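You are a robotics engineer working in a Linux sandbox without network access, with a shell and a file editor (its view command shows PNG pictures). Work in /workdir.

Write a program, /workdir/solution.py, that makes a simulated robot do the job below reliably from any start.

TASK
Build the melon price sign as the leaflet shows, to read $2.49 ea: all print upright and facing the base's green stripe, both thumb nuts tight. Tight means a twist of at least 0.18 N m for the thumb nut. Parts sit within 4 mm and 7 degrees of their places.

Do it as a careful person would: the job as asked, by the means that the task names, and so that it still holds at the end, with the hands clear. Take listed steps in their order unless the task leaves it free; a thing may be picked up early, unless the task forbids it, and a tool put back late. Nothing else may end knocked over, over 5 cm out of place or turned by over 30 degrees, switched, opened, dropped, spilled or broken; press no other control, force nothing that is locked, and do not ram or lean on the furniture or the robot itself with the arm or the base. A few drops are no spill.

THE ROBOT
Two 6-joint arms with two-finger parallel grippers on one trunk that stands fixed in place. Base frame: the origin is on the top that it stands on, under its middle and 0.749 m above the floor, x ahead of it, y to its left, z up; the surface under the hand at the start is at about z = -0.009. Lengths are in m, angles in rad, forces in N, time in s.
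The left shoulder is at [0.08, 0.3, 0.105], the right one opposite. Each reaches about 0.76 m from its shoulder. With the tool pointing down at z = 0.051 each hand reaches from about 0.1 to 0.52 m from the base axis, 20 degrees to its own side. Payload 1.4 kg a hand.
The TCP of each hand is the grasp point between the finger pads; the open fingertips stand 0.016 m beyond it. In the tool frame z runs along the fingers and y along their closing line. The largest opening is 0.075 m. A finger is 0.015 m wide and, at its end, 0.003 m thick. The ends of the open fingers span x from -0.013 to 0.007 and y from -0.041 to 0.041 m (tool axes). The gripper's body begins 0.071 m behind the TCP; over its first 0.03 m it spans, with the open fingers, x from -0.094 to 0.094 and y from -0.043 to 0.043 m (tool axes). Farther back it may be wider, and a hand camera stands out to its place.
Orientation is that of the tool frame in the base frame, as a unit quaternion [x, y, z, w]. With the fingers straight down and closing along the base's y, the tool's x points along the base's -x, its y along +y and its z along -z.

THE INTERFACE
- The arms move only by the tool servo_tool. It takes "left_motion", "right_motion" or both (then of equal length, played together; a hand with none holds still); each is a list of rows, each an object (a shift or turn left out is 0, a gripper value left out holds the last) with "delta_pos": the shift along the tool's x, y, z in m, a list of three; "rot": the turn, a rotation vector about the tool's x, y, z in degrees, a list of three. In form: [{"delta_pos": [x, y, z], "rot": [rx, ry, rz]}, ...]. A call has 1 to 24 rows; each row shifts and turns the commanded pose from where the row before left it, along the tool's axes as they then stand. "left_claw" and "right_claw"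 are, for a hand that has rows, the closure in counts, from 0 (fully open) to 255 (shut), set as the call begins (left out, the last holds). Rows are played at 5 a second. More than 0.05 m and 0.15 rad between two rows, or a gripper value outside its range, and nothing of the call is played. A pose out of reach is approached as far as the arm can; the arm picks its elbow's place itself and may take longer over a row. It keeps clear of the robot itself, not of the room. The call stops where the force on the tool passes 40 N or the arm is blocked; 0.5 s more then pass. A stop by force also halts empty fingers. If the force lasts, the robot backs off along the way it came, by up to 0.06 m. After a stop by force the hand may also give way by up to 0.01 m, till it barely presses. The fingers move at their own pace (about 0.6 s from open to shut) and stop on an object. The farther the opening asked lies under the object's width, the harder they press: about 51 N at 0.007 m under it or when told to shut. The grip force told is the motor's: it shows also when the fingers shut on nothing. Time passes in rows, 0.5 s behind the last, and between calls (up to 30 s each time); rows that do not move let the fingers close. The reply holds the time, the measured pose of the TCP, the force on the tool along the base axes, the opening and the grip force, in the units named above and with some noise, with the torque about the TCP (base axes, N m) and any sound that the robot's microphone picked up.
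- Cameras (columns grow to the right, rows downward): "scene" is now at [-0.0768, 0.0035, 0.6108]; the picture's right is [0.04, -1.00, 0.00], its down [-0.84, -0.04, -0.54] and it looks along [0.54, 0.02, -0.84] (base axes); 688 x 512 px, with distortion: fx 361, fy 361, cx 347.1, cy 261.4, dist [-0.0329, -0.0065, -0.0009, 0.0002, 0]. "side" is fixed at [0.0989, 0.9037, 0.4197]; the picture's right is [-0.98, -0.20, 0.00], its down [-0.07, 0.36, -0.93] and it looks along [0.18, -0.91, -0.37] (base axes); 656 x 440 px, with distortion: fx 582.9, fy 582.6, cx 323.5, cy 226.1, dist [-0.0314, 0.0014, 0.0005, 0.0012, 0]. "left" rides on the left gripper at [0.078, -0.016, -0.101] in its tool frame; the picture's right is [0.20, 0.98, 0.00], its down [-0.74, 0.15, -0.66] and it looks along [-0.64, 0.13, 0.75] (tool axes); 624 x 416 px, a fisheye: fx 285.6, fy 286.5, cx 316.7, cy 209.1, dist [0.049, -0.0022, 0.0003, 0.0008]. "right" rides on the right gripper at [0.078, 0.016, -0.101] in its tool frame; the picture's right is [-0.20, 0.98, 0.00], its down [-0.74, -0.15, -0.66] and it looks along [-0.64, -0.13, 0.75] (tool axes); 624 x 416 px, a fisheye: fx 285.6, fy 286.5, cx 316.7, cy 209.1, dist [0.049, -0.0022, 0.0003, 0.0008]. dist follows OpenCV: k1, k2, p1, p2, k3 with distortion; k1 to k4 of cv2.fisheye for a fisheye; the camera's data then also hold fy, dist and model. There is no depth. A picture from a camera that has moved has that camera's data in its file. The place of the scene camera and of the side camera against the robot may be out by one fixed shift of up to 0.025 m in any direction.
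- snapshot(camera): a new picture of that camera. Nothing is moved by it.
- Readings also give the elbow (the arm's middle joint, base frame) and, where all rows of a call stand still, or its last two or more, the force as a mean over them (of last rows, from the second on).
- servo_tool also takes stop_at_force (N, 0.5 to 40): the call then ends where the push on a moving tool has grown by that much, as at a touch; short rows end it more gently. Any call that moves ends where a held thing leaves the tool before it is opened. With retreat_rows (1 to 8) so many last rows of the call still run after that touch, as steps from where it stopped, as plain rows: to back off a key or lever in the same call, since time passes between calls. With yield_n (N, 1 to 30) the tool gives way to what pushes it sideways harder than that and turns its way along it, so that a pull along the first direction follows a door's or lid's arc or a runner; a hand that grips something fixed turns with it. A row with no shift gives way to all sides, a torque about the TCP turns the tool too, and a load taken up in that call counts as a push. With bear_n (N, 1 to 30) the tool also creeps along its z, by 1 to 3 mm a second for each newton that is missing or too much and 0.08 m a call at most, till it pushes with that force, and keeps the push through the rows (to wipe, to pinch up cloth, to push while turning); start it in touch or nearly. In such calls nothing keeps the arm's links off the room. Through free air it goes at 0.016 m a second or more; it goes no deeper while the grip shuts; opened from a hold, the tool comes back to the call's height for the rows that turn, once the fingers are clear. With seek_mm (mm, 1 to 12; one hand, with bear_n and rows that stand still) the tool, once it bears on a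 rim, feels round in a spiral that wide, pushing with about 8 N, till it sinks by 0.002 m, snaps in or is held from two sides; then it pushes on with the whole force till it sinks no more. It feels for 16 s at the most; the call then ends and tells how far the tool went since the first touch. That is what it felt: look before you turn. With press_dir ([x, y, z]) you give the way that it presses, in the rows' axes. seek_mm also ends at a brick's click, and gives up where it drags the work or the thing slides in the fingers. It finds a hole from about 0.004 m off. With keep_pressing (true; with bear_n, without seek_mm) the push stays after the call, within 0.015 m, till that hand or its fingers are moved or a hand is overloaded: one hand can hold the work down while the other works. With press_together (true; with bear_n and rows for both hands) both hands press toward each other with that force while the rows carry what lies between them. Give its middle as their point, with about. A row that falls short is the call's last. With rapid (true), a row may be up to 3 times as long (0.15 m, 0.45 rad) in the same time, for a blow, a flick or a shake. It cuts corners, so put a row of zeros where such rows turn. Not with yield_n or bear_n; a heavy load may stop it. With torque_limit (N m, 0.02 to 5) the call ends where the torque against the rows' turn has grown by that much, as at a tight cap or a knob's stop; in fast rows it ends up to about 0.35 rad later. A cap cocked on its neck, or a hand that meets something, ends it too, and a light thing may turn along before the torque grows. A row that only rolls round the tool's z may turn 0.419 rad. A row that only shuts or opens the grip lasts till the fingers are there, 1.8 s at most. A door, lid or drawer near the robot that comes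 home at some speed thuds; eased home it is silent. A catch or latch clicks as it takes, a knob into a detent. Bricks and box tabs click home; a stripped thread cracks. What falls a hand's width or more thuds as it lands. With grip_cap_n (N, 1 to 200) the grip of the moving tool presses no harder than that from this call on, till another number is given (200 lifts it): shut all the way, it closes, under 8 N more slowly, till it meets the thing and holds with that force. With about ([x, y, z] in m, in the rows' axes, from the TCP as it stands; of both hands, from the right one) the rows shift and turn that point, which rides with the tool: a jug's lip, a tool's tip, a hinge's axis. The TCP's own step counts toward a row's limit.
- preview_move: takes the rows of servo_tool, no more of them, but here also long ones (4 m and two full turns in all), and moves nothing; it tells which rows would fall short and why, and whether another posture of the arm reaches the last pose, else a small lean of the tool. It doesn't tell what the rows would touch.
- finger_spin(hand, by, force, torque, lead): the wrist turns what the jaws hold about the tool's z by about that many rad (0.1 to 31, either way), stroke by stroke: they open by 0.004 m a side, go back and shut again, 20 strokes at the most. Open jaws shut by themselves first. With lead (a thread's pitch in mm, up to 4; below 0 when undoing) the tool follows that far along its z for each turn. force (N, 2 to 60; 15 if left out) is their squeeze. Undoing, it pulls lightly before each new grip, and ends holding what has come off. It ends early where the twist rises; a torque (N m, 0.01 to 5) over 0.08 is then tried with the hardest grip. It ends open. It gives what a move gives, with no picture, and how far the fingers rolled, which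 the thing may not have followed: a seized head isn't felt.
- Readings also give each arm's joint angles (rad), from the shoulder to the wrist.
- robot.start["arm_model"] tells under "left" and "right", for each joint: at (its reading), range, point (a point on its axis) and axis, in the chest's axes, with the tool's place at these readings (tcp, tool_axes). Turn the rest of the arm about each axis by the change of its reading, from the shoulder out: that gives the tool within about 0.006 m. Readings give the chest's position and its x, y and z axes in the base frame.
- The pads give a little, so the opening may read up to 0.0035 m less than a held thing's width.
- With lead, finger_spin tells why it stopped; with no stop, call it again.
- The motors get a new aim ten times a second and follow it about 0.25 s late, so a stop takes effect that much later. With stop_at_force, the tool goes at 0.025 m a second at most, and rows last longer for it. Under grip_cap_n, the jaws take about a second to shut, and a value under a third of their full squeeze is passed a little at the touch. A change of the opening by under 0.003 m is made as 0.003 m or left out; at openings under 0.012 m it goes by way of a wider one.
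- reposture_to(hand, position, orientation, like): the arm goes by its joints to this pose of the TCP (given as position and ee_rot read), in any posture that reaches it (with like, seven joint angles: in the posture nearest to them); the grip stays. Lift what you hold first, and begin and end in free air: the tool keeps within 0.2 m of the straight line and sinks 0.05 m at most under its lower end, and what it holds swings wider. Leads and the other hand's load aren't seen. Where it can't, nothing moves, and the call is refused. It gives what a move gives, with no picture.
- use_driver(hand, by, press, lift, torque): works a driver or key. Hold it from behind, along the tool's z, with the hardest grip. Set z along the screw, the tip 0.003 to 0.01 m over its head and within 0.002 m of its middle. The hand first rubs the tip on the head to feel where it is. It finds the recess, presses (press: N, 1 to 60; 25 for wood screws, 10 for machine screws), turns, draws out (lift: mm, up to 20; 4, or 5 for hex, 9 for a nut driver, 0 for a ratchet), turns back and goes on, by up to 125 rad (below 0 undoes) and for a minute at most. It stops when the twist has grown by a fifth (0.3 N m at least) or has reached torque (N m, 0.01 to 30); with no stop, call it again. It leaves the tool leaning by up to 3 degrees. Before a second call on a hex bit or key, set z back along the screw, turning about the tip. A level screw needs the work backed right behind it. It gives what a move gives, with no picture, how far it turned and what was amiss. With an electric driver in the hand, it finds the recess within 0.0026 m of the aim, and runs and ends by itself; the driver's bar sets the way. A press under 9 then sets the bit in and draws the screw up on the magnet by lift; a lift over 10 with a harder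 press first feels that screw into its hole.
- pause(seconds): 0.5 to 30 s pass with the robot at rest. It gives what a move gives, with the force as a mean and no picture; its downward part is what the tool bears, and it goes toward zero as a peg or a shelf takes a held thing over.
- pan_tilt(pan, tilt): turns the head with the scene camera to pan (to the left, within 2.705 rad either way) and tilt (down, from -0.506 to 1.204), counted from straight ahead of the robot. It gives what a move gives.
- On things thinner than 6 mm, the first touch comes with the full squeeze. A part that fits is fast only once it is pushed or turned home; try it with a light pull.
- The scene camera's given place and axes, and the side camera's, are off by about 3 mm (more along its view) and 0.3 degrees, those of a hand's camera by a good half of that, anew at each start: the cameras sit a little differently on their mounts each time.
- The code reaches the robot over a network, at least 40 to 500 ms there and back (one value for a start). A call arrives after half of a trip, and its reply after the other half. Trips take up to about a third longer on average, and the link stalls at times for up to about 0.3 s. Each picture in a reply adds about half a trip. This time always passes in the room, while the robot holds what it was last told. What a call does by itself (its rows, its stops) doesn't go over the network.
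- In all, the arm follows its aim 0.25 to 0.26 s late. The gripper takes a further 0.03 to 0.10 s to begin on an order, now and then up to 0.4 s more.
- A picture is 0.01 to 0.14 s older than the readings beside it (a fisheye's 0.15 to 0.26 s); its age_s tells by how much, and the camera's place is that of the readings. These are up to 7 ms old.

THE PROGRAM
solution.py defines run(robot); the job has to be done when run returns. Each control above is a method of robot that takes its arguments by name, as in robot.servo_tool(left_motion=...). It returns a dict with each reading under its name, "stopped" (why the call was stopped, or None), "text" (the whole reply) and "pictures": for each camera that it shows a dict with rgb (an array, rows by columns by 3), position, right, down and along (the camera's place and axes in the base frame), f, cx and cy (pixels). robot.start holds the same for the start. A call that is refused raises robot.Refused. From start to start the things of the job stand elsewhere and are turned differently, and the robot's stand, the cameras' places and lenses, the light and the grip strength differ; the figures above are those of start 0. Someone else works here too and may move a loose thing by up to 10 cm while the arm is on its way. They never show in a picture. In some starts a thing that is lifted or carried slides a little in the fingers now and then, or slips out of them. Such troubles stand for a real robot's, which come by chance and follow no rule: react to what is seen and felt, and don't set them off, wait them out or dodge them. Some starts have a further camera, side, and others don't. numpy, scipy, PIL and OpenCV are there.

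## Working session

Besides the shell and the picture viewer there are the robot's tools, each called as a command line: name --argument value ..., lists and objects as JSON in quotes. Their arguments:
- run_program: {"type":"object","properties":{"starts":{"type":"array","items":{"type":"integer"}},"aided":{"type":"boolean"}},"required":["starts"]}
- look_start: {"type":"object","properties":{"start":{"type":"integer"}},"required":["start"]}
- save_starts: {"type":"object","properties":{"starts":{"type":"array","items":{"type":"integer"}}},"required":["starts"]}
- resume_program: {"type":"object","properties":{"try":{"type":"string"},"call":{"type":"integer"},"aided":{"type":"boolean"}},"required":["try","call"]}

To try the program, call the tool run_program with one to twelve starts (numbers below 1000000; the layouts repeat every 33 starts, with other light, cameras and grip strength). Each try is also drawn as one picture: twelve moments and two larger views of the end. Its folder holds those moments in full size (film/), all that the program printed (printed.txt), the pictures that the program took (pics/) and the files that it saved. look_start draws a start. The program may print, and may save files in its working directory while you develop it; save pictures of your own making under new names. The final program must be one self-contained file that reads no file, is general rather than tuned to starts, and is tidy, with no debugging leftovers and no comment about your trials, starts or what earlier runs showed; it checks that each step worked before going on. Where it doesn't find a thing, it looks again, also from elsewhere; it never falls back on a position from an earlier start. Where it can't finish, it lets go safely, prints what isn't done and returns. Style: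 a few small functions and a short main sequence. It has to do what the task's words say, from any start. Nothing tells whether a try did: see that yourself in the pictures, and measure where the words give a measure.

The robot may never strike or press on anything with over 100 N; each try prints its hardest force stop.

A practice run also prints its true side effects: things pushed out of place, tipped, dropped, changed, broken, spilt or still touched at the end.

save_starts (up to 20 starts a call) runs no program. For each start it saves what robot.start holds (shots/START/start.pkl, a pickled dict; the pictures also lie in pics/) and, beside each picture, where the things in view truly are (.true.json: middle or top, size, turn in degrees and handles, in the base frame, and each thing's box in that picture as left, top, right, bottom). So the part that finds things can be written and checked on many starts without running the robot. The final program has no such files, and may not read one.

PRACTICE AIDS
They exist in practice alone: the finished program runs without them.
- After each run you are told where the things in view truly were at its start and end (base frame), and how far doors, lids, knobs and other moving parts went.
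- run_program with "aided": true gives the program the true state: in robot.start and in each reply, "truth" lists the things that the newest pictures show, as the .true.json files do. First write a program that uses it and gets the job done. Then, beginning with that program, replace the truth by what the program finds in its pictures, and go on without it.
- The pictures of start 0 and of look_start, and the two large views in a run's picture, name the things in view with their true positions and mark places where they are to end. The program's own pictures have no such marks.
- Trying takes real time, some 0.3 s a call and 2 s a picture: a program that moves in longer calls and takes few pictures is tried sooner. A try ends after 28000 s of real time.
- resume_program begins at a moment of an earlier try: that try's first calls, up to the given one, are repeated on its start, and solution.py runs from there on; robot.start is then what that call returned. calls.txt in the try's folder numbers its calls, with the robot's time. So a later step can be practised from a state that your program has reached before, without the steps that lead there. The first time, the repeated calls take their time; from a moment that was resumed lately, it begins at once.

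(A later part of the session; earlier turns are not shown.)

```bash
cd /workdir; python dev/final.py /workdir/solution.py; wc solution.py; cd dev; (nohup bash dryall.sh "list(range(33))" > /tmp/dryall.txt 2>&1 &) ; sleep 1; cat ../src/a_geom.py ../src/b_shapes.py ../src/c_belief.py
```

```text
unused: ['_', '__exit__', 'run']
undefined: []
2302 lines; longest 125 ; >125: 0
  2302  14507 112630 solution.py
"""Builds the melon price sign: tiles, posts, origin strip, name panel, cross bar, thumb nuts and toppers.

The hand cameras find the parts by colour and measure them by their edges. One running estimate holds the poses of all
things together with the errors of both arms, and every grasp and insertion is steered and checked by it.
"""
import collections
import itertools

import cv2
import numpy as np
from scipy.spatial.transform import Rotation

# ---------------------------------------------------------------- geometry

PI, MM = np.pi, .001
norm = np.linalg.norm
inv = np.linalg.inv


def shift(x=0., y=0., z=0.):
    """Translation as a 4x4 pose; like the other helpers it takes arrays too."""
    p = np.stack(np.broadcast_arrays(x, y, z), -1)
    T = np.tile(np.eye(4), p.shape[:-1] + (1, 1))
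    T[..., :3, 3] = p
    return T


def turn(axis, angle):
    """Rotation about the axis 'x', 'y' or 'z' as a 4x4 pose."""
    i, j = {'x': (1, 2), 'y': (2, 0), 'z': (0, 1)}[axis]
    T = np.tile(np.eye(4), np.shape(angle) + (1, 1))
    T[..., i, i] = T[..., j, j] = np.cos(angle)
    T[..., j, i] = np.sin(angle)
    T[..., i, j] = -T[..., j, i]
    return T


def twist(d):
    """Pose from a shift and a rotation vector."""
    T = np.eye(4)
    T[:3, 3], T[:3, :3] = d[:3], cv2.Rodrigues(np.array(d[3:], float))[0]
    return T


def untwist(T):
    return np.r_[T[:3, 3], Rotation.from_matrix(T[:3, :3]).as_rotvec()]


def adjoint(T):
    """Carries small twists from the frame T into the frame that T is given in."""
    A = np.zeros((6, 6))
    x, y, z = T[:3, 3]
    A[:3, :3] = A[3:, 3:] = T[:3, :3]
    A[:3, 3:] = np.array([[0, -z, y], [z, 0, -x], [-y, x, 0]]) @ T[:3, :3]
    return A


def apply(T, points):
    return points @ np.swapaxes(T[..., :3, :3], -1, -2) + T[..., None, :3, 3]


# ---------------------------------------------------------------- arm kinematics

SIDE = {'left': 1, 'right': -1}
DOWN = np.diag([-1., 1, -1, 1])
PAD = shift(z=.009)
AXES = [2, 1, 1, 1, 0, 2]
LOW = np.array([-2.5, -1.5, .3, -1.53, -1.53, -2.06])
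HIGH = np.array([2.5, 2.03, 3.03, 1.535, 1.53, 2.06])


def links(hand, q):
    """Frames of the six links and of the tool for joint angles q."""
    T = [shift(.06, .3 * SIDE[hand], .064) @ turn('z', q[..., 0])]
    for step in (shift(.02, 0, .041) @ turn('y', q[..., 1]),
                 shift(z=.264) @ turn('y', q[..., 2] - PI / 2),
                 shift(.245, 0, .06) @ turn('y', q[..., 3] - PI / 2),
                 shift(z=-.074) @ turn('x', q[..., 4]),
                 shift(z=-.035) @ turn('z', q[..., 5]),
                 shift(-.044, 0, -.1313) @ DOWN):
        T.append(T[-1] @ step)
    return T


def joints_for(hand, T):
    """Joint angles that put the tool at T; out of reach they lie beyond the limits."""
    wrist = (T @ [-.044, 0, -.1663, 1])[..., :3] - [.06, .3 * SIDE[hand], .105]
    pan = np.arctan2(wrist[..., 1], wrist[..., 0])
    M = turn('z', -pan) @ T @ DOWN
    pitch = np.arctan2(M[..., 0, 2], M[..., 2, 2])
    r = np.hypot(wrist[..., 0], wrist[..., 1]) - .02 + .074 * np.sin(pitch)
    z = wrist[..., 2] + .074 * np.cos(pitch)
    upper, fore = .264, np.hypot(.245, .06)
    bend = np.arccos(np.clip((r * r + z * z - upper ** 2 - fore ** 2) / (2 * upper * fore), -1, 1))
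    shoulder = np.arctan2(r, z) - np.arctan2(fore * np.sin(bend), upper + fore * np.cos(bend))
    elbow = bend + np.arctan2(.06, .245)
    return np.stack([pan, shoulder, elbow, pitch + PI - shoulder - elbow,
                     -np.arcsin(np.clip(M[..., 1, 2], -1, 1)),
                     np.arctan2(M[..., 1, 0], M[..., 1, 1])], -1)


def jacobian(frames, centre):
    """The twist of the tool about a centre per radian of each joint."""
    axes = np.stack([T[..., :3, k] for T, k in zip(frames, AXES)], -2)
    levers = centre[..., None, :] - np.stack([T[..., :3, 3] for T in frames[:6]], -2)
    return np.swapaxes(np.concatenate([np.cross(axes, levers), axes], -1), -1, -2)


def joints_per_shift(hand, q, step):
    """Joint changes per shift of the tool along x, y and z; less where this step would take more than 0.2 rad."""
    frames = links(hand, q)
    J = jacobian(frames, frames[-1][..., :3, 3])
    rates = np.linalg.solve(np.swapaxes(J, -1, -2) @ J + .01 ** 2 * np.eye(6), np.swapaxes(J[..., :3, :], -1, -2))
    return rates / np.maximum(1, norm(rates @ step, axis=-1) / .2)[..., None, None]


def wrist_radius(q):
    """How far the wrist is in front of the arm's upright axis; near it the arm can't be steered."""
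    fore = q[..., 1] + q[..., 2]
    return .02 + .264 * np.sin(q[..., 1]) + .245 * np.sin(fore) - .06 * np.cos(fore) + .074 * np.sin(fore + q[..., 3])


def beads(a, b, radius, count):
    """A row of balls (x, y, z, radius), given in mm."""
    return np.c_[np.linspace(a, b, count), np.full(count, radius)] * MM


def finger_balls(depths):
    """Balls that fill a finger at these distances from its tip."""
    radii = np.interp(depths, [0, 31, 61], [1.4, 4.5, 11])
    return np.vstack([beads((7 - r, r, 16 - d), (1.3 * r - 5 - .88 * d, r, 16 - d), r, 2 + (d > 10))
                      for d, r in zip(depths, radii)])


FINGER = [finger_balls([1.5, 7, 13, 21, 31]),
          np.vstack([finger_balls([32, 44, 58]), beads((-6, 15, -57), (-82, 14, -61), 15, 4)])]
LIMBS = [(0, beads((0, 0, -40), (15, 0, 40), 52, 3)),
         (1, beads((0, 0, 50), (0, 0, 264), 42, 5)),
         (2, beads((30, 0, 45), (190, 0, 60), 42, 4)),
         (3, np.vstack([beads((0, 0, 0), (62, 0, -74), 42, 3), beads((0, 0, -74), (0, 0, -74), 38, 1)])),
         (6, beads((-44, 0, -115), (-44, 0, -140), 36, 2)),
         (6, np.vstack([beads((-1, y, -85), (-80, y, -88), 22, 3) for y in (-26, 26)])),
         (6, beads((-2, 0, -83), (-84, 0, -83), 13, 7)),
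         (6, beads((10, 0, -115), (55, 0, -112), 16, 3))]


def arm_balls(hand, opening):
    """The arm as convex groups of balls: a list of (link, balls)."""
    camera = np.array([[85, -17 * SIDE[hand], -109, 20]]) * MM
    fingers = [(6, (balls + [0, opening / 2, 0, 0]) * [1, s, 1, 1]) for balls in FINGER for s in (1, -1)]
    return LIMBS + [(6, camera)] + fingers


# ---------------------------------------------------------------- shapes (mm)
# A part's origin is the middle of its foot; x runs along it, z up, the print faces -y.

SHARP, HOLE, ROUND = range(3)
UP = np.array([0, 0, 1.])
EDGE_NUMBERS = itertools.count()


def line(a, b, face, other_face, kind=SHARP, number=None):
    """Samples of an edge: point, step to the next, the two face normals, kind, edge number."""
    a, b = np.array(a, float) * MM, np.array(b, float) * MM
    n = max(1, round(norm(b - a) / .0015))
    rest = np.r_[(b - a) / n, face, other_face, kind, next(EDGE_NUMBERS) if number is None else number]
    return np.c_[a + (np.arange(n)[:, None] + .5) / n * (b - a), np.tile(rest, (n, 1))]


def rect(w, d, x=0, y=0):
    return [(x + i * w / 2, y + j * d / 2) for i, j in ((-1, -1), (1, -1), (1, 1), (-1, 1))]


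def arc(r, x=0, y=0, angles=range(0, 360, 20)):
    return [(x + r * np.cos(t), y + r * np.sin(t)) for t in np.radians(angles)]


def loft(rings, kind=SHARP, foot=True):
    """Edges of a solid through rings (anticlockwise outline, height) with equally many corners."""
    rings = np.array([np.c_[outline, [z] * len(outline)] for outline, z in rings], float)
    nexts = np.roll(rings, -1, 1)
    faces = np.cross(nexts[1:] - rings[:-1], rings[1:] - nexts[:-1])
    faces = np.r_[[0 * rings[0] - UP], faces / norm(faces, axis=-1)[..., None], [0 * rings[0] + UP]]
    edges = []
    for k, i in np.ndindex(rings.shape[:2]):
        if (k or foot) and faces[k, i] @ faces[k + 1, i] < .99:
            edges.append(line(rings[k, i], nexts[k, i], faces[k, i], faces[k + 1, i]))
        if k:
            edges.append(line(rings[k - 1, i], rings[k, i], faces[k, i], faces[k, i - 1], kind))
    return np.vstack(edges)


def prism(outline, low, high, kind=SHARP, foot=True):
    return loft([(outline, low), (outline, high)], kind, foot)


def hole(outline, z):
    return np.vstack([line([*a, z], [*b, z], UP, UP, HOLE) for a, b in zip(outline, outline[1:] + outline[:1])])


def moved(edges, rotation):
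    return np.c_[apply(rotation, edges[:, :12].reshape(-1, 3)).reshape(-1, 12), edges[:, 12:]]


def cutout(outline):
    """Edges of a standing 4 mm sheet."""
    return moved(prism(outline, -2, 2, ROUND), turn('x', PI / 2))


def silhouette(edges):
    """The edges of a dark thing, which show only against what is behind it."""
    return np.c_[edges[:, :12], np.full(len(edges), ROUND), edges[:, 13]]


def box(w, d, low, high, x=0, y=0):
    return np.array([x, y, (low + high) / 2, w / 2, d / 2, (high - low) / 2]) * MM


class Shape:
    """Edges to look for, and boxes (middle, half size) that hide and obstruct."""

    def __init__(self, edges, boxes):
        self.edges, self.boxes = np.vstack(edges), np.array(boxes)
        self.size = np.ptp(self.edges[:, :3], axis=0)
        cells = np.unique(np.round(self.edges[:, :3] / .012), axis=0, return_index=True)[1]
        self.points = self.edges[cells, :3]


def block(w, d, h, holes=()):
    return Shape([prism(rect(w, d), 0, h)] + [hole(outline, h) for outline in holes], [box(w, d, 0, h)])


def plate(w, d, h, lead_in):
    return Shape([loft([(rect(w - 4, d / 2), 0), (rect(w, d), lead_in), (rect(w, d), h)])], [box(w, d, 0, h)])


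def post_shape():
    def grooved(half):
        return [(-12, -9), (12, -9), (12, -half), (5, -half), (5, half), (12, half), (12, 9), (-12, 9)]

    lower = loft([(rect(19, 13), 0), (rect(24, 18), 4), (rect(24, 18), 76.5)])
    stud = [(arc(r, STUD, 0, range(0, 360, 30)), z) for r, z in ((3, 143), (3, 165.5), (2, 167))]
    return Shape([lower[lower[:, 2] < .0764], loft(stud, ROUND, foot=False),
                  loft([(grooved(2.65), 76.5), (grooved(2.65), 139), (grooved(4.6), 143)], foot=False)],
                 [box(24, 18, 0, 76.5), box(17, 18, 0, 143, -3.5), box(5.5, 5.5, 143, 167, STUD)]
                 + [box(24, d, 0, h, 0, s * (9 - d / 2)) for s in (-1, 1) for d, h in ((6.3, 139), (4.4, 143))])


def star_outline():
    rays = [arc(24 if angle % 30 else 28, 0, 39.5, [angle])[0] for angle in range(-60, 241, 15)]
    return [(-12, 0), (12, 0)] + rays


FINGER_OUTLINE = np.array([(7, 59.2, -45), (7, 46.4, -15), (7, 40, 16), (7, 37.5, 16), (-4.9, 37.5, 16),
                           (-23.8, 37.8, -6), (-45.7, 39.5, -30)])
OPEN_FINGERS = Shape([line(a * [1, s, 1], b * [1, s, 1], UP, -UP)
                      for a, b in zip(FINGER_OUTLINE, FINGER_OUTLINE[1:]) for s in (1, -1)], [])
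STUD = -3
BASE = block(274, 90, 24, [rect(38.6, 6.7, 41 * i) for i in range(-2, 3)] + [rect(25.2, 19.5, x) for x in (-116, 116)])
TILE = plate(37, 5, 68, 3)
POST = post_shape()
STRIP = plate(220.4, 4, 18, 2)
PANEL = plate(220.4, 4, 47, 2)
BAR = block(268, 20, 12, [outline for s in (-1, 1) for outline in (arc(4.2, 119 * s), rect(25.2, 5.2, 45 * s))])
NUT = Shape([loft([(arc(12.7), 5), (arc(12.2), 15)], ROUND), hole(arc(3.5, 0, 0, range(0, 360, 30)), 15)],
            [box(24, 24, 5, 15), box(10, 10, 0, 5)])
RIND = hole(arc(27, 0, 44, range(180, 361, 20)) + arc(29.3, 0, 44, range(360, 179, -20)), 2)
SLICE = silhouette(cutout([(-12, 0), (12, 0)] + arc(32, 0, 44, np.r_[-68:1:17, 180:249:17])))
MELON = Shape([SLICE, moved(RIND, turn('x', PI / 2))], [box(64, 4, 18, 44), box(24, 4, 0, 18)])
STAR = Shape([cutout(star_outline())], [box(54, 4, 15, 67), box(24, 4, 0, 15)])
TILE_HOLDER = Shape([prism(rect(220, 110), 0, 17.7), prism(rect(220, 41, 0, 34.5), 17.7, 50, foot=False)],
                    [box(220, 110, 0, 17.7), box(220, 41, 0, 50, 0, 34.5)])
POST_HOLDER = block(280, 60, 24)
PANEL_HOLDER = block(170, 90, 14)
LEAFLET = Shape([moved(prism(rect(420, 315, 0, 157.5), -1, 0), turn('x', 1.))],
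                [box(420, 200 - y, 0, 1.56 * y + 45, 0, 100 + y / 2) for y in range(0, 160, 30)])
WALL = Shape([line((0, 0, 0), (1, 0, 0), -UP, -UP)], [box(3000, 100, 0, 1000, 0, 50)])


# ---------------------------------------------------------------- what is where

class Setback(Exception):
    """A step did not work out and may be tried again."""


class Astray(Setback):
    """Something is not where it was thought to be."""


class Belief:
    """One Gaussian over all uncertain numbers: arm calibration, lenses, poses of things."""

    def __init__(self):
        self.mean, self.cov = np.zeros(0), np.zeros((0, 0))

    def add(self, sigma):
        at = np.arange(len(sigma)) + len(self.mean)
        self.mean, self.cov = np.pad(self.mean, (0, len(at))), np.pad(self.cov, (0, len(at)))
        self.blur(at, np.diag(sigma))
        return at

    def root(self):
        return np.linalg.cholesky(self.cov + 1e-13 * np.eye(len(self.cov)))

    def impose(self, row, excess, sigma):
        """Takes in that a combination of the numbers is too high by the excess, give or take sigma."""
        gain = self.cov @ row / (row @ self.cov @ row + sigma ** 2)
        self.mean, self.cov = self.mean - gain * excess, self.cov - np.outer(gain, row @ self.cov)

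    def blur(self, at, noise, keep=1.):
        """Lets the numbers fade to the share keep and adds the columns of noise as new doubt."""
        scale = np.ones(len(self.mean))
        scale[at] = keep
        self.mean, self.cov = self.mean * scale, self.cov * np.outer(scale, scale)
        self.cov[np.ix_(at, at)] += noise @ noise.T


def doubt(shifts, turns, frame=np.eye(4)):
    """Pose noise in mm and degrees along the axes of a frame."""
    return adjoint(frame) * np.r_[np.multiply(shifts, [MM] * 3), np.multiply(turns, [PI / 180] * 3)]


class Frame:
    """An uncertain pose that rides on its parent."""

    def __init__(self, belief, parent, local, noise):
        self.belief, self.at = belief, belief.add([0] * 6)
        self.attach(parent, local, noise)

    def attach(self, parent, local, noise):
        self.parent, self.rest = parent, local
        self.belief.blur(self.at, noise, keep=0)

    def loosen(self, noise):
        self.belief.blur(self.at, noise)

    def local(self):
        return self.rest @ twist(self.belief.mean[self.at])

    def pose(self):
        return self.parent.pose() @ self.local() if self.parent else self.local()

    def sway(self):
        """The twist of this frame in the room per unit of each uncertain number."""
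        J = self.parent.sway() if self.parent else np.zeros((6, len(self.belief.mean)))
        J[:, self.at] = adjoint(self.pose())
        return J


class Thing(Frame):
    def __init__(self, cell, name, shape, parent, local, noise):
        super().__init__(cell.belief, parent, local, noise)
        self.cell, self.name, self.shape = cell, name, shape
        self.homes, self.fallen, self.unread = [], False, (-1, 1) * (shape is BASE)
        cell.things[name] = self

    def root(self):
        """The thing on the table or in a hand that carries this one."""
        return self.parent.root() if isinstance(self.parent, Thing) else self

    def lost(self):
        return self.middle()[2] < -1

    def middle(self):
        return (self.pose() @ [0, 0, self.shape.size[2] / 2, 1])[:3]

    def reverse(self, axis):
        """Takes the thing to be turned by half a turn about its middle."""
        T = shift(z=self.shape.size[2] / 2) @ turn(axis, PI) @ shift(z=-self.shape.size[2] / 2)
        self.attach(self.parent, self.local() @ T, adjoint(T) @ self.belief.root()[self.at])

    def drift(self, mm, degrees, pose=None, askew=False):
        """Doubt about a thing that may have been pushed along the table, or may even lie askew."""
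        size, middle = self.shape.size, shift(z=self.shape.size[2] / 2)
        if askew:
            return doubt(.7 * mm, np.degrees(mm * MM / np.sqrt(size @ size - size ** 2)), middle)
        middle[:3, :3] = (self.pose() if pose is None else pose)[:3, :3].T
        return doubt([mm, mm, 0], [0, 0, max(degrees, mm * self.fallen * .06 / size.max())], middle)

    def slide(self, mm, degrees):
        """Doubt about a held thing that may have slid and turned between the pads."""
        by_edges = self.shape.size[1] < .01 and abs(self.local()[1, 1]) < .5
        turns = degrees * np.array([.3, 3, .3] if by_edges else [.1, 1, .1])
        return doubt([mm, mm / 20, mm], turns, inv(self.local()) @ PAD)

    def play(self):
        """Doubt about a part that sits loosely in its seat, or in its holder."""
        if self.shape.size[0] > .1:
            return doubt([.7, .7, .2], [3 if self.root().shape is PANEL_HOLDER else .2 if self.shape is BAR else .5, .1, .2])
        return doubt([.4, .4, .1], [3 if self.shape.size[1] < .01 else .4, .4, 1.5])

    def solids(self):
        """Its boxes as (pose, half size)."""
        boxes = self.shape.boxes
        return list(zip(self.pose() @ shift(*boxes[:, :3].T), boxes[:, 3:]))


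MASSES = np.array([[0, 0, 0, 0], [0, 0, .13, 1.24], [.12, 0, .055, .85], [.05, 0, -.055, .46],
                   [0, 0, 0, .35], [-.005, 0, -.04, .5]])
OFFSET = np.array([.005, .008, .009, .05, .04, .055])
LEVERS = np.array([[0, 0, 0, .24, 0, 0], [0, 0, 0, 0, -.166, .044], [0] * 6])
WOBBLE = np.array([.0015, .0007, .0008, .0015, .0018, .002])
PLAY = np.array([.0027, .0002, 0, .0015, .0025, .0005])
SAG = np.array([0, .001, .0012, .008, .012, 0])
FRICTION = np.radians([.2, .47, .38, .3, .27, .28])
STILL = {'delta_pos': [0, 0, 0]}


def friction(q):
    """By how much each joint trails its command; the shoulder's friction grows as the arm reaches out."""
    return FRICTION * np.clip(1 + np.sin(q) * [0, .8, 0, 0, 0, 0], .6, 1.4)


class Arm:
    """One arm: its readings, its commanded pose, and the errors between readings and truth."""

    def __init__(self, cell, hand):
        self.cell, self.hand, belief, start = cell, hand, cell.belief, cell.robot.start
        self.foot = shift(.06, .3 * SIDE[hand])
        self.stand = Frame(belief, None, self.foot @ turn('y', -.015), doubt(1.5, [.25, .4, .2]))
        self.at = belief.add(np.r_[np.zeros(6), WOBBLE, PLAY / 2, SAG / 2, .005, .005, .003])
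        belief.blur(np.r_[self.at[:6], self.at[24:]], np.r_[np.eye(6), LEVERS] * OFFSET)
        belief.mean[self.at[12:24]] = np.r_[PLAY, SAG]
        self.q, self.lash, self.bias = np.zeros((3, 6))
        self.read(start)
        self.aim, self.aim_doubt = links(hand, self.q)[-1], np.zeros((6, 6))
        self.camera = Frame(belief, self, inv(self.aim) @ camera_pose(start['pictures'][hand]),
                            doubt([1.3, 1.3, 2], .2))
        self.lens = belief.add([.003, .8, .8])

    def read(self, reply):
        a, s = reply[self.hand + '_joint angles'], SIDE[self.hand]
        frames = links(self.hand, np.array([-s * a[0], a[1], a[3], a[4], s * (a[5] - PI / 2), s * a[6]]))
        frames[-1][:3, 3] = reply[self.hand + '_position']
        step = joints_for(self.hand, frames[-1]) - self.q
        self.q = self.q + step
        self.opening = reply[self.hand + '_grip_width']
        self.push, self.torque = reply[self.hand + '_contact_force'][2], reply[self.hand + '_wrist_torque'][2]
        self.lash = np.clip(self.lash - step / .003, -1, 1)
        centres = np.array([apply(T, m[:3])[0] for T, m in zip(frames, MASSES)])
        load = np.array([np.cross(MASSES[j:, 3] @ (centres[j:] - frames[j][:3, 3]), -9.8 * UP)
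                         @ frames[j][:3, AXES[j]] for j in range(6)])
        self.bend = np.hstack([np.eye(6), np.eye(6), np.diag(np.clip(40 * load + self.lash, -1, 1)), np.diag(load)])
        self.wobble(min(1, norm(step) / .5))

    def wobble(self, share):
        """A move renews this share of the errors that differ from one posture to the next."""
        self.cell.belief.blur(self.at[6:12], np.diag(WOBBLE) * (share + .2 * (share > .002)) ** .5, (1 - share) ** .5)

    def loosen(self, noise):
        self.cell.belief.blur(self.at[6:12], noise)

    def miss(self, q):
        """What the true joint angles have over the readings q."""
        errors = self.cell.belief.mean[self.at]
        return self.bend @ errors[:24] + joints_per_shift(self.hand, q, errors[24:]) @ errors[24:]

    def frames(self, q):
        """True link frames at the readings q."""
        root = self.stand.pose() @ inv(self.foot)
        return [root @ T for T in links(self.hand, q + self.miss(q))]

    def joints(self, T):
        """Readings at which the tool truly is at T; out of reach the elbow's is that of a straight arm."""
        q = true = joints_for(self.hand, self.foot @ inv(self.stand.pose()) @ T)
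        for _ in range(2 if q.size > 200 else 5):
            q = true - self.miss(q)
        return np.where(true[..., 2:3] > .4, q, true)

    def limits(self, q):
        """The range of the readings near q; the true joints must keep within theirs too."""
        miss = self.miss(q)
        return LOW - np.minimum(miss, 0), HIGH - np.maximum(miss, 0)

    def clip(self, q):
        return np.clip(q, *self.limits(q))

    def slack(self, q):
        """How far the joints are from their nearest limit, and from postures in which the arm can't be steered."""
        low, high = self.limits(q)
        return np.min([(q - low).min(-1), (high - q).min(-1), (q - low)[..., 2] - .2, 8 * (wrist_radius(q) - .05)], 0)

    def pose(self):
        return self.frames(self.q)[-1]

    def sway(self):
        J, rates = self.stand.sway(), joints_per_shift(self.hand, self.q, self.cell.belief.mean[self.at[24:]])
        J[:, self.at] = jacobian(self.frames(self.q), np.zeros(3)) @ np.c_[self.bend, rates]
        return J

    def balls(self, q, opening):
        """Groups of (centres in the room, radii)."""
        frames = self.frames(q)
        return [(apply(frames[link], balls[:, :3]), balls[:, 3]) for link, balls in arm_balls(self.hand, opening)]

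    def other(self):
        return next(arm for arm in self.cell.arms if arm is not self)

    def held(self):
        return next((thing for thing in self.cell.things.values() if thing.parent is self), None)

    def play(self, rows, **options):
        """Runs rows; tells whether they were all played in full."""
        for i in range(0, len(rows), 24):
            reply = self.cell.robot.servo_tool(**{self.hand + '_motion': rows[i:i + 24]}, **options)
            self.cell.read(reply)
            if reply['stopped'] or 'out of reach' in reply['text']:
                self.aim = links(self.hand, self.q - friction(self.q) * self.lash * (not reply['stopped']))[-1]
                self.aim_doubt = np.eye(6) * (0 if reply['stopped'] else .02) ** 2
                if reply['stopped'] and 'torque' not in reply['stopped']:
                    self.other().aim = links(self.other().hand, self.other().q)[-1]
                    raise Setback(reply['stopped'])
                return False
        return True

    def drive(self, path, pace=1., **options):
        """Commands straight joint moves through the points of a path; tells whether they were played in full."""
        rows, here = [], self.q
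        for goal in map(self.clip, path):
            begin = joints_for(self.hand, self.aim)
            probe = links(self.hand, np.linspace(begin, goal, 9))[-1]
            steps = np.array([untwist(step) for step in inv(probe[:-1]) @ probe[1:]])
            count = 8 * max(norm(steps[:, :3], axis=1).max() / .04, norm(steps[:, 3:], axis=1).max() / .14) / pace
            for T in links(self.hand, np.linspace(begin, goal, int(count) + 2)[1:])[-1]:
                step, self.aim = untwist(inv(self.aim) @ T), T
                rows.append({'delta_pos': step[:3].tolist(), 'rot': np.degrees(step[3:]).tolist()})
            rows += [STILL] * int(count * pace > 1)
        played = self.play(rows, **options)
        lag = untwist(inv(self.aim) @ links(self.hand, self.q)[-1])
        if norm(lag[:3]) > .06 * max(norm((self.aim - self.foot)[:2, 3]), .5) or norm(lag[3:]) > .2:
            if path[-1] is not here:
                self.drive([self.q])
            self.aim = links(self.hand, self.q)[-1] if path[-1] is here else self.aim
            self.aim_doubt = np.eye(6) * .02 ** 2
            raise Setback(f'the {self.hand} arm is held back')
        return played

    def trim_aim(self):
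        """Corrects the commanded pose, which the robot never tells, by where the arm has come to rest in free air."""
        frames = links(self.hand, self.q)
        H, noise = inv(jacobian(frames, np.zeros(3))), doubt(1, .12, frames[-1])
        spread = self.aim_doubt + noise @ noise.T
        gain = spread @ H.T @ inv(H @ spread @ H.T + .008 ** 2 * np.eye(6))
        self.aim = twist(gain @ (self.q - friction(self.q) * self.lash / 2 - joints_for(self.hand, self.aim))) @ self.aim
        self.aim_doubt = spread - gain @ H @ spread

    def grip(self, opening, wait=2):
        """Sets the fingers; if a stop cuts that short, it asks once more."""
        claw = {self.hand + '_claw': int(np.clip(round(255 * (1 - opening / .075)), 0, 255))}
        try:
            self.play([STILL] * wait, **claw)
        except Setback:
            self.play([STILL] * wait, **claw)


class Cell:
    """The robot and all that is known of the table in front of it."""

    def __init__(self, robot):
        self.robot, self.belief, self.things = robot, Belief(), {}
        self.random = np.random.default_rng(0)
        self.table = Frame(self.belief, None, shift(z=-.006), doubt([0, 0, 4], 0))
        self.arms = [Arm(self, hand) for hand in SIDE]

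    def read(self, reply):
        for arm in self.arms:
            arm.read(reply)

    def solids(self, spared):
        """Boxes of the table, the arms' foot plates and all things but the spared ones."""
        return ([(self.table.pose() @ shift(z=-.1), np.array([2, 2, .1]))]
                + [(arm.foot @ shift(z=-.008), np.array([.04, .1, .01])) for arm in self.arms]
                + [solid for thing in self.things.values() if thing not in spared for solid in thing.solids()])

    def load_of(self, thing):
        """The thing, followed by all that it carries."""
        return [thing] + [part for other in self.things.values() if other.parent is thing for part in self.load_of(other)]
```

```bash
cd /workdir; cat src/e_motion.py src/f_plan.py
```

```text
# ---------------------------------------------------------------- moving without touching

PARK = np.array([0, -.6, 1.45, 1.48, 0, 0])
ESCAPE = np.array([.025, .06, .12])
MAST = np.vstack([beads((0, 0, 10), (0, 0, 50), 58, 2), beads((-5, 0, 110), (-130, 0, 600), 35, 10)])


class Room:
    """All that an arm must keep clear of. Spared things are left out; postures are those of the other arm."""

    def __init__(self, arm, spared=(), postures=None):
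        self.arm, self.load = arm, arm.held()
        solids = arm.cell.solids([self.load, *spared])
        self.poses, self.halves = inv([T for T, _ in solids]), np.array([half for _, half in solids])
        other = arm.other()
        groups = other.balls(other.q, 0)[:1]
        for q in [other.q] if postures is None else postures:
            groups += [(centres, radii + .012 * (radii > .03)) for centres, radii in other.balls(q, other.opening)[1:]]
        self.posts = np.vstack([MAST, np.column_stack(joined(groups))])

    def gaps(self, centres, radii):
        """Clearance of each ball from the surroundings."""
        gap = ball_gaps(centres, radii, self.posts[:, :3], self.posts[:, 3])
        points = np.ascontiguousarray(centres.reshape(-1, 3).T)
        for T, half in zip(self.poses, self.halves):
            outside = np.maximum(np.abs(T[:3, :3] @ points + T[:3, 3:]) - half[:, None], 0)
            gap = np.minimum(gap, np.sqrt((outside ** 2).sum(0)).reshape(gap.shape) - radii)
        return gap

    def check(self, q, opening, loaded=False):
        """Centres and clearances of the arm's balls, for a list of readings q."""
        groups = self.arm.balls(q, opening)
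        if loaded and self.load:
            points = self.load.shape.points
            groups.append((apply(self.arm.frames(q)[-1] @ self.load.local(), points), np.full(len(points), .002)))
        (centres, radii), outer = joined(groups[1:]), joined(groups[4:])
        gap = self.gaps(centres, radii)
        own = gap[:, -len(outer[1]):]
        inner = joined([(c, r + margin) for (c, r), margin in zip(groups, (.003, 0, -.005))])
        np.minimum(own, ball_gaps(*outer, *inner), out=own)
        return centres, gap

    def clearance(self, q, opening, loaded=False):
        return self.check(q, opening, loaded)[1].min(1) if len(q) else np.zeros(0)


def joined(groups):
    return np.concatenate([c for c, _ in groups], -2), np.concatenate([r for _, r in groups])


def ball_gaps(centres, radii, others, other_radii):
    square = ((centres ** 2).sum(-1)[..., None] + (others ** 2).sum(-1)[..., None, :]
              - 2 * centres @ np.swapaxes(others, -1, -2))
    return (np.sqrt(np.abs(square)) - other_radii).min(-1) - radii


def route(arm, goal):
    """A joint path to the goal that keeps a margin, which may shrink only toward its two ends."""
    room, random = Room(arm), arm.cell.random
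    end_centres, end_gaps = room.check(np.array([arm.q, goal]), arm.opening, True)
    end_margins = end_gaps - .3 * np.abs(end_gaps) - .001

    def free(a, b, margin=.025, growth=.15):
        for step in (.2, .025):
            q = np.linspace(a, b, int(np.abs(b - a).max() / step) + 3)
            centres, gaps = room.check(q, arm.opening, True)
            away = norm(centres[:, None] - end_centres, axis=-1)
            if wrist_radius(q).min() < .04 or (gaps < np.minimum(margin, (end_margins + growth * away).min(1))).any():
                return False
        return True

    if end_gaps[1].min() < -.004:
        return []
    if free(arm.q, goal):
        return [goal]
    trees = [[[arm.q]], [[goal]]]
    for tree in trees:
        T = arm.frames(tree[0][0])[-1]
        back, *sideways = (T @ shift(side * ESCAPE, 0, -ESCAPE) for side in (0, 1, -1))
        for escape in (back, shift(z=ESCAPE) @ T, *sideways):
            path = tree[0]
            for via in arm.clip(arm.joints(escape)):
                if free(path[-1], via, growth=.06):
                    path = path + [via]
                    tree.append(path)
    for attempt in range(500):
        caution, boldness = (.025 - attempt * 3e-5, .15 - attempt * 2e-4), min(1, .15 + attempt / 80)
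        via = arm.q + np.clip(random.uniform(-.3, 1.3), 0, 1) * (goal - arm.q)
        via[1:5] += random.uniform(0, boldness) * (PARK - via)[1:5]
        via = arm.clip(np.clip(via + random.normal(0, .4 * boldness * random.random(), 6), LOW + .03, HIGH - .03))
        reached = []
        for tree in trees:
            nearest = sorted(tree, key=lambda path: norm(path[-1] - via))[:3]
            reached.append(next((path + [via] for path in nearest if free(path[-1], via, *caution)), None))
            tree += filter(None, reached[-1:])
        if all(reached):
            rest, path = reached[0] + reached[1][-2::-1], []
            while len(rest) > 1:
                rest = rest[next(k for k in range(len(rest) - 1, 0, -1) if k == 1 or free(rest[0], rest[k])):]
                path.append(rest[0])
            return path
    return []


def reach(arm, q):
    """Goes to the readings q if there is a free way; tells whether there was."""
    for load in filter(None, [arm.held(), arm.other().held()]):
        load.loosen(load.slide(2, 1))
    for _ in range(2):
        path = route(arm, arm.clip(q))
        if not path:
            return False
        arm.bias *= .3
        if arm.drive(path[:-1] + [path[-1] + lead(arm, *[arm.q, *path][-2:])]):
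            arm.trim_aim()
            break
    return True


def travel(arm, q):
    if not reach(arm, q):
        raise Setback(f'no free way for the {arm.hand} arm')


def lead(arm, start, goal):
    """How far the command must run ahead for the joints to get to the goal against their friction."""
    return friction(goal) * np.clip((goal - start) / .002, -1, 1) + arm.bias


def make_way(arm, postures):
    """Parks the arm high up and clear of the postures that the other arm is going to take."""
    parks = PARK + np.outer([0, .5, 1, -.5, 1.4], [SIDE[arm.hand], 0, 0, 0, 0, 0])
    parks[:, 5] = 0 if arm.held() else arm.q[5]
    theirs = joined([group for q in postures for group in arm.other().balls(q, .075)])
    room = np.minimum(ball_gaps(*joined(arm.balls(parks, .075)[2:]), *theirs).min(1), .09)
    order = np.argsort((Room(arm, postures=[]).clearance(parks, .075) < .03) - room, kind='stable')
    return any(np.abs(arm.q - q).max() < .1 or reach(arm, q) for q in parks[order])


def park_both(cell):
    """Parks the arms in whichever order they get past each other."""
    for arm in 2 * cell.arms:
        make_way(arm, [arm.other().q])


def open_to(arm, opening):
    """Sets the opening of the empty hand, after withdrawing it if something is near the fingers."""
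    if abs(arm.opening - opening) < .002:
        return
    if min(Room(arm).clearance(arm.q[None], w)[0] for w in np.linspace(arm.opening, opening, 4)) < .005:
        if not make_way(arm, [arm.other().q]):
            raise Setback(f'no room to open the {arm.hand} hand')
    arm.grip(opening)


def steer(arm, T, pace=.4):
    """Moves the tool in a straight line to a pose close by."""
    if norm((arm.frames(arm.clip(arm.joints(T)))[-1] - T)[:3, 3]) > .008:
        raise Setback(f'the {arm.hand} arm is at the end of its reach')
    move, ahead = untwist(inv(arm.pose()) @ T), lead(arm, arm.q, arm.joints(T))
    shares = np.linspace(0, 1, int(max(norm(move[:3]) / .015, norm(move[3:]) / .13)) + 2)[1:]
    arm.drive([arm.joints(arm.pose() @ twist(move * u)) + ahead for u in shares], pace)


def learn(arm, T, gain=.4):
    """Remembers by how much the joints fell short of the tool pose T."""
    bias = arm.bias + gain * (arm.joints(T) - arm.q)
    move = jacobian(arm.frames(arm.q), T[:3, 3]) @ bias
    arm.bias = bias / max(1, norm(move[:3]) / .009, norm(move[3:]) / .03, norm(bias) / .08)


def settle(arm, target, tolerance=.001, tries=4):
    """Steers until the tool is at the pose that target() gives."""
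    for _ in range(tries):
        error = untwist(inv(arm.pose()) @ target())
        if norm(error[:3]) + .03 * norm(error[3:]) < tolerance:
            break
        steer(arm, target())
        learn(arm, target())


# ---------------------------------------------------------------- choosing grasps

RETREATS = np.array([[side, 0, -back, *lean, 0] for back in (.025, .045, .07, .1) for side in (0, -.035, .035)
                     for lean in ((0, 0), (0, .2), (0, -.2), (0, .4), (0, -.4), (.25, 0), (-.25, 0))])
WAYS_OUT = np.array([[PAD @ twist(share * retreat) @ inv(PAD) for share in (.2, .5, .75, 1)] for retreat in RETREATS])
STANDOFF = shift(z=-.04)
LIFT = .035
SPARE = .018
GRIP_SPOTS = {
    TILE: [(0, 54, 0), (-7, 55, .4), (7, 55, .4), (0, 34, 1), (0, 17, 1)],
    POST: [(0, 125, .2), (0, 95, 0), (0, 60, .2), (0, 25, 1)],
    STRIP: [(x, z, .5 * (x == 0) + (z - 8) / 4) for x in (-45, 0, 45) for z in (8, 11, 15)] + [(-85, 12, 2), (85, 12, 2)],
    PANEL: [(x, z, .5 * (x == 0) + (z > 26)) for x in (-45, 0, 45) for z in (26, 37)],
    BAR: [(0, 9, 0), (-50, 9, .8), (50, 9, .8), (-85, 9, 3), (85, 9, 3), (-50, 3, 2), (50, 3, 2)],
    NUT: [(0, 11, 0), (0, 13, .2)],
    MELON: [(0, 28, 0), (0, 35, .3), (0, 20, .3), (-20, 34, 1), (20, 34, 1), (0, 12, 1)],
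    STAR: [(0, 40, 0), (-15, 40, .7), (15, 40, .7), (0, 52, .3), (0, 24, .3), (0, 13, 1)]}
EDGE_SPOTS = {TILE: [(0, 20), (0, 48)], STRIP: [(-30, 9), (30, 9)], PANEL: [(-30, 23.5), (30, 23.5)], BAR: [(0, 6)],
              MELON: [(0, 42)], STAR: [(0, 39.5)], POST: [], NUT: []}
LEANS = PAD @ turn('x', np.array([0, .2, -.2, .4, -.4, .6, -.6])) @ inv(PAD)


def pinches_of(shape):
    """Where the pads may meet on the part, as (frame with y along the closing line, gripped width, cost)."""
    faces = [(np.eye(4), shape.size[1])]
    faces += [(turn('z', PI / 2), shape.size[0])] * (shape is POST)
    faces += [(turn('z', a), shape.size[0]) for a in np.radians(range(20, 180, 20))] * (shape is NUT)
    edges, span = (turn('x', PI / 2), shape.size[2]) if shape.size[0] > .1 else (turn('z', PI / 2), shape.size[0])
    by_faces = [(shift(x * MM, 0, z * MM) @ face, width, cost) for x, z, cost in GRIP_SPOTS[shape] for face, width in faces]
    return by_faces + [(shift(x * MM, y, z * MM) @ edges, span, 4 + 300 * abs(y))
                       for x, z in EDGE_SPOTS[shape] for y in (-.006, 0, .006)]


def grasps_of(shape):
    """Tool poses in the part's frame, with the gripped width and a cost for each."""
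    found = [(pinch @ turn('z', flip) @ turn('y', tilt) @ DOWN @ inv(PAD), width, cost + 6 * (shape is NUT and tilt < -.7))
             for pinch, width, cost in pinches_of(shape) for flip in (0, PI)
             for tilt in np.radians(np.r_[-45:46:5, 52.5:100:7.5, -52.5:-100:-7.5, 120:241:20])]
    poses, widths, costs = map(np.array, zip(*found))
    body = np.vstack([balls for link, balls in arm_balls('left', 0)[:-4] if link == 6])
    outside = np.abs(apply(poses, body[:, :3])[:, :, None] - shape.boxes[:, :3]) - shape.boxes[:, 3:]
    fits = (norm(np.maximum(outside, 0), axis=-1).min(-1) - body[:, 3]).min(-1) > .004
    return poses[fits], widths[fits], costs[fits]


def strain(room, stages):
    """Cost of each grasp from joint limits and clearance over stages (tool poses, openings); inf if it can't be."""
    joints = [room.arm.joints(tools) for tools, _ in stages]
    spare = np.min([room.arm.slack(q) for q in joints], 0)
    cost = np.where(spare > .025, (np.maximum(.2 - spare, 0) / .1) ** 2, np.inf)
    cost += (np.maximum(np.abs(joints[0][:, 4]) - .8, 0) / .4) ** 2 + (np.maximum(.8 - joints[0][:, 2], 0) / .3) ** 2
    gap = np.full(len(cost), .008)
    for q, (_, openings) in zip(joints, stages):
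        for opening in np.unique(openings):
            some = np.isfinite(cost) & (openings == opening) & (gap > .001)
            gap[some] = np.minimum(gap[some], room.clearance(q[some], opening))
    return np.where(gap > .001, cost + ((.008 - gap) / .004) ** 2, np.inf)


def handling_cost(arm, part, way, poses, widths):
    """Cost of each grasp for taking the part along a way of poses, the last of which is a wish only."""
    room, tools = Room(arm, [part], postures=[]), way[0] @ poses
    stages = [(T @ poses, widths) for T in way[:-1]] + [(tools @ T, widths + SPARE) for T in shift(z=[0, -.012])]
    wishes = [(way[-1] @ poses, widths), (tools @ STANDOFF, widths + SPARE)]
    return strain(room, stages) + np.minimum(strain(room, wishes), 6) / 2 + np.arccos(np.clip(-tools[:, 2, 2], -1, 1)) ** 2


def way_out(arm, tool):
    """Stops, in the frame of a tool pose, on a free straight line to where the hand is well clear of everything."""
    q = arm.joints(tool @ WAYS_OUT)
    gap = Room(arm).clearance(q.reshape(-1, 6), arm.opening).reshape(len(q), -1)
    worth = np.minimum(gap[:, -1], .025) + 4 * np.minimum(gap.min(1), .006) + np.minimum(arm.slack(q).min(1), .03)
    return WAYS_OUT[np.argmax(worth - np.abs(RETREATS) @ [.1, 0, .04, .02, .005, 0])]


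def above(arm, T, low, high):
    """The tool pose T raised as far as the arm can within the limits."""
    tools = shift(z=np.linspace(high, low, 8)) @ T
    q = arm.joints(tools[:-1])
    return tools[np.argmax(np.r_[(arm.slack(q) > .02) & (Room(arm).clearance(q, arm.opening) > .002), True])]


def meeting_places(cell):
    """Poses between the arms at which a part might change hands."""
    places = shift(*cell.random.uniform([.24, -.08, .2], [.4, .08, .38], (700, 3)).T)
    places[:, :3, :3] = Rotation.random(700, random_state=1).as_matrix()
    return places


def hand_over_costs(arms, poses, widths, places):
    """Cost of a hand-over between each left and each right grasp, and the joint slack of each at each place."""
    hands, spare = [], []
    for arm, tools, width in zip(arms, poses, widths):
        balls = np.array([np.vstack([b for link, b in arm_balls(arm.hand, w + .004) if link == 6]) for w in width])
        hands.append((apply(tools, balls[..., :3]), balls[0, :, 3] + .25 * np.maximum(-balls[0, :, 2], 0)))
        q = arm.joints(places @ tools[:, None])
        spare.append(np.minimum(arm.slack(q), np.minimum(1.4 - np.abs(q[..., 4]), q[..., 2] - .5)))
    gap = np.array([ball_gaps(*hands[1], centres, hands[0][1]).min(1) for centres in hands[0][0]])
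    chances = (spare[0] > .2).astype(float) @ (spare[1] > .2).T
    cost = 7 + (np.maximum(.02 - gap, 0) / .007) ** 2 + 10 / (chances + 1)
    return np.where((gap > .005) & (chances > 3), cost, np.inf), spare


def pick_costs(job, poses, widths):
    """Cost of each grasp for each arm to pick the part up; for a part far off it chooses a job.lean of the hand."""
    part = job.part
    way_up = shift(z=np.array([.003, .022 if part.shape is POST else .015, LIFT])) @ part.pose()
    options = []
    for lean in LEANS[:1 if isinstance(part.parent, Thing) else None]:
        costs = np.array([handling_cost(arm, part, way_up, poses @ lean, widths) for arm in part.cell.arms])
        options.append((np.sort(costs, None)[3] + 10 * abs(lean[1, 2]), lean, costs))
    _, job.lean, costs = min(options, key=first)
    for arm, failed in job.picks[1:]:
        costs[part.cell.arms.index(arm)] += 3 * (norm(poses - failed, axis=(1, 2)) < .4)
    return costs


def plan(cell, job):
    """The cheapest chain of (arm, grasp, width) from where the part is to its seat; it also chooses job.turn and job.tip."""
    part, (poses, widths, costs) = job.part, grasps_of(job.part.shape)
    if part.parent in cell.arms:
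        poses, widths, costs = np.r_[poses, [inv(part.local())]], np.r_[widths, part.parent.opening], np.r_[costs, 0]
        begin = np.full((2, len(poses)), np.inf)
        begin[cell.arms.index(part.parent), -1] = 0
    else:
        begin = pick_costs(job, poses, widths) + costs
    finish = [[handling_cost(arm, part, job.way(*manner), poses, widths) + job.reluctance(arm, poses, *manner)
               for manner in job.manners] for arm in cell.arms]
    manners, finish = np.argmin(finish, 1), np.min(finish, 1) + costs
    cost, chain = (begin + finish).min(), [np.unravel_index(np.argmin(begin + finish), begin.shape)]
    for allowance in (7, 18, 20, 24, 30) * (part.shape is not NUT):
        if cost > begin.min() + finish.min() + allowance:
            cost, chain = min((cost, chain), chain_of_hands(cell, (poses, widths, costs), begin, finish, job.chain))
    if part.shape in (NUT, BAR) and cost > begin.min() + finish.min() + 25 * (1 + job.relays):
        side, k = np.unravel_index(np.argmin(begin), begin.shape)
        return [(cell.arms[side], poses[k], widths[k]), cell.table]
    if not np.isfinite(cost):
        raise Setback(f'no grasp for the {part.name}')
    (job.turn, job.tip), job.chain, job.cost = job.manners[manners[chain[-1]]], [k for _, k in chain[1:]], cost
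    return [(cell.arms[side], poses[k], widths[k]) for side, k in chain]


def chain_of_hands(cell, grasps, begin, finish, favourites):
    """Shortest way over hand-overs among some of the grasps; returns its cost and a list of (side, grasp number)."""
    poses, widths, costs = grasps
    chosen = [np.unique([*np.argsort(begin[side])[:60], *np.argsort(finish[side])[:60], *favourites,
                         *np.argsort((1 + costs) * cell.random.random(len(poses)))[:90]]) for side in (0, 1)]
    across = hand_over_costs(cell.arms, [poses[k] for k in chosen], [widths[k] for k in chosen], meeting_places(cell))[0]
    nodes = [(side, k) for side in (0, 1) for k in chosen[side]]
    steps, n = np.full((len(nodes),) * 2, np.inf), len(across)
    steps[:n, n:], steps[n:, :n] = across + costs[chosen[1]] / 2, across.T + costs[chosen[0]] / 2
    last = to_go = np.array([finish[node] for node in nodes])
    for _ in range(3):
        to_go = np.minimum(to_go, (steps + to_go).min(1))
    chain = [np.argmin([begin[node] for node in nodes] + to_go)]
    while to_go[chain[-1]] < last[chain[-1]]:
        chain.append(np.argmin(steps[chain[-1]] + to_go))
    return begin[nodes[chain[0]]] + to_go[chain[0]], [nodes[i] for i in chain]


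def viewpoints(arm, focus, postures=None, distances=(.14, .4)):
    """Readings at which the arm is well clear and its camera has the point in view."""
    random, count = arm.cell.random, 9000
    cameras = np.tile(np.eye(4), (count, 1, 1))
    cameras[:, :3, :3] = Rotation.from_quat(random.normal(size=(count, 4))).as_matrix()
    aside = turn('y', random.uniform(-.6, .6, count)) @ turn('x', random.uniform(-.5, -.1, count))
    q = arm.joints(shift(*focus) @ cameras @ shift(z=-random.uniform(*distances, count)) @ aside @ inv(arm.camera.local()))
    q = q[(arm.slack(q) > .08) & (np.abs(q[:, 4]) < 1.2) & (q[:, 2] > .5) & (links(arm.hand, q)[-1][:, 2, 3] > .06)]
    return q[Room(arm, postures=postures).clearance(q, .075) > .025]


def doubt_after(arm, q, other_q, things, wanted):
    """Variance left in the wanted combinations of numbers after a picture of things, with the arms at these readings."""
    here, arm.q, arm.other().q = (arm.q, arm.other().q), q, other_q
    *_, numbers, _, H = View(arm).edges(things)
    arm.q, arm.other().q = here
    cov = 9 * arm.cell.belief.cov + 1e-7 * np.eye(H.shape[1])
    information = inv(cov) + H.T / (.2 + .06 * np.bincount(numbers)[numbers]) @ H
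    return np.trace(wanted @ np.linalg.solve(information, wanted.T))


def take_view(arm, things, focus, wanted, postures):
    """Moves the empty hand to where its camera tells most about the wanted numbers, clear of the other arm's postures."""
    choices = viewpoints(arm, focus, postures)
    eyes = (arm.frames(choices)[-1] @ arm.camera.local())[:, :3, 3] - focus
    eyes /= norm(eyes, axis=1)[:, None]
    edge_on = (np.abs(eyes @ things[0].pose()[:3, 1]) < .35) & (things[0].shape not in (POST, NUT))
    choices = choices[(eyes[:, 2] > .3) & (~edge_on | (np.sum(~edge_on & (eyes[:, 2] > .3)) < 3))][:60]
    open_to(arm, .075)
    return any(reach(arm, q) for q in sorted(choices, key=lambda q: doubt_after(arm, q, postures[0], things, wanted))[:4])


def point_sway(frame, point):
    """How a point of the room that rides on the frame shifts with the uncertain numbers."""
    return (adjoint(shift(*-point)) @ frame.sway())[:3]
```

```bash
cd /workdir; ps aux | grep dry.py | head; cat /tmp/dryall.txt; wc /tmp/dry0.txt /tmp/dry1.txt
```

```text
agent     3008  0.0  0.0   4320  2676 ?        S    20:48   0:00 grep dry.py
   4  172 1659 /tmp/dry0.txt
   5  192 1749 /tmp/dry1.txt
   9  364 3408 total
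```

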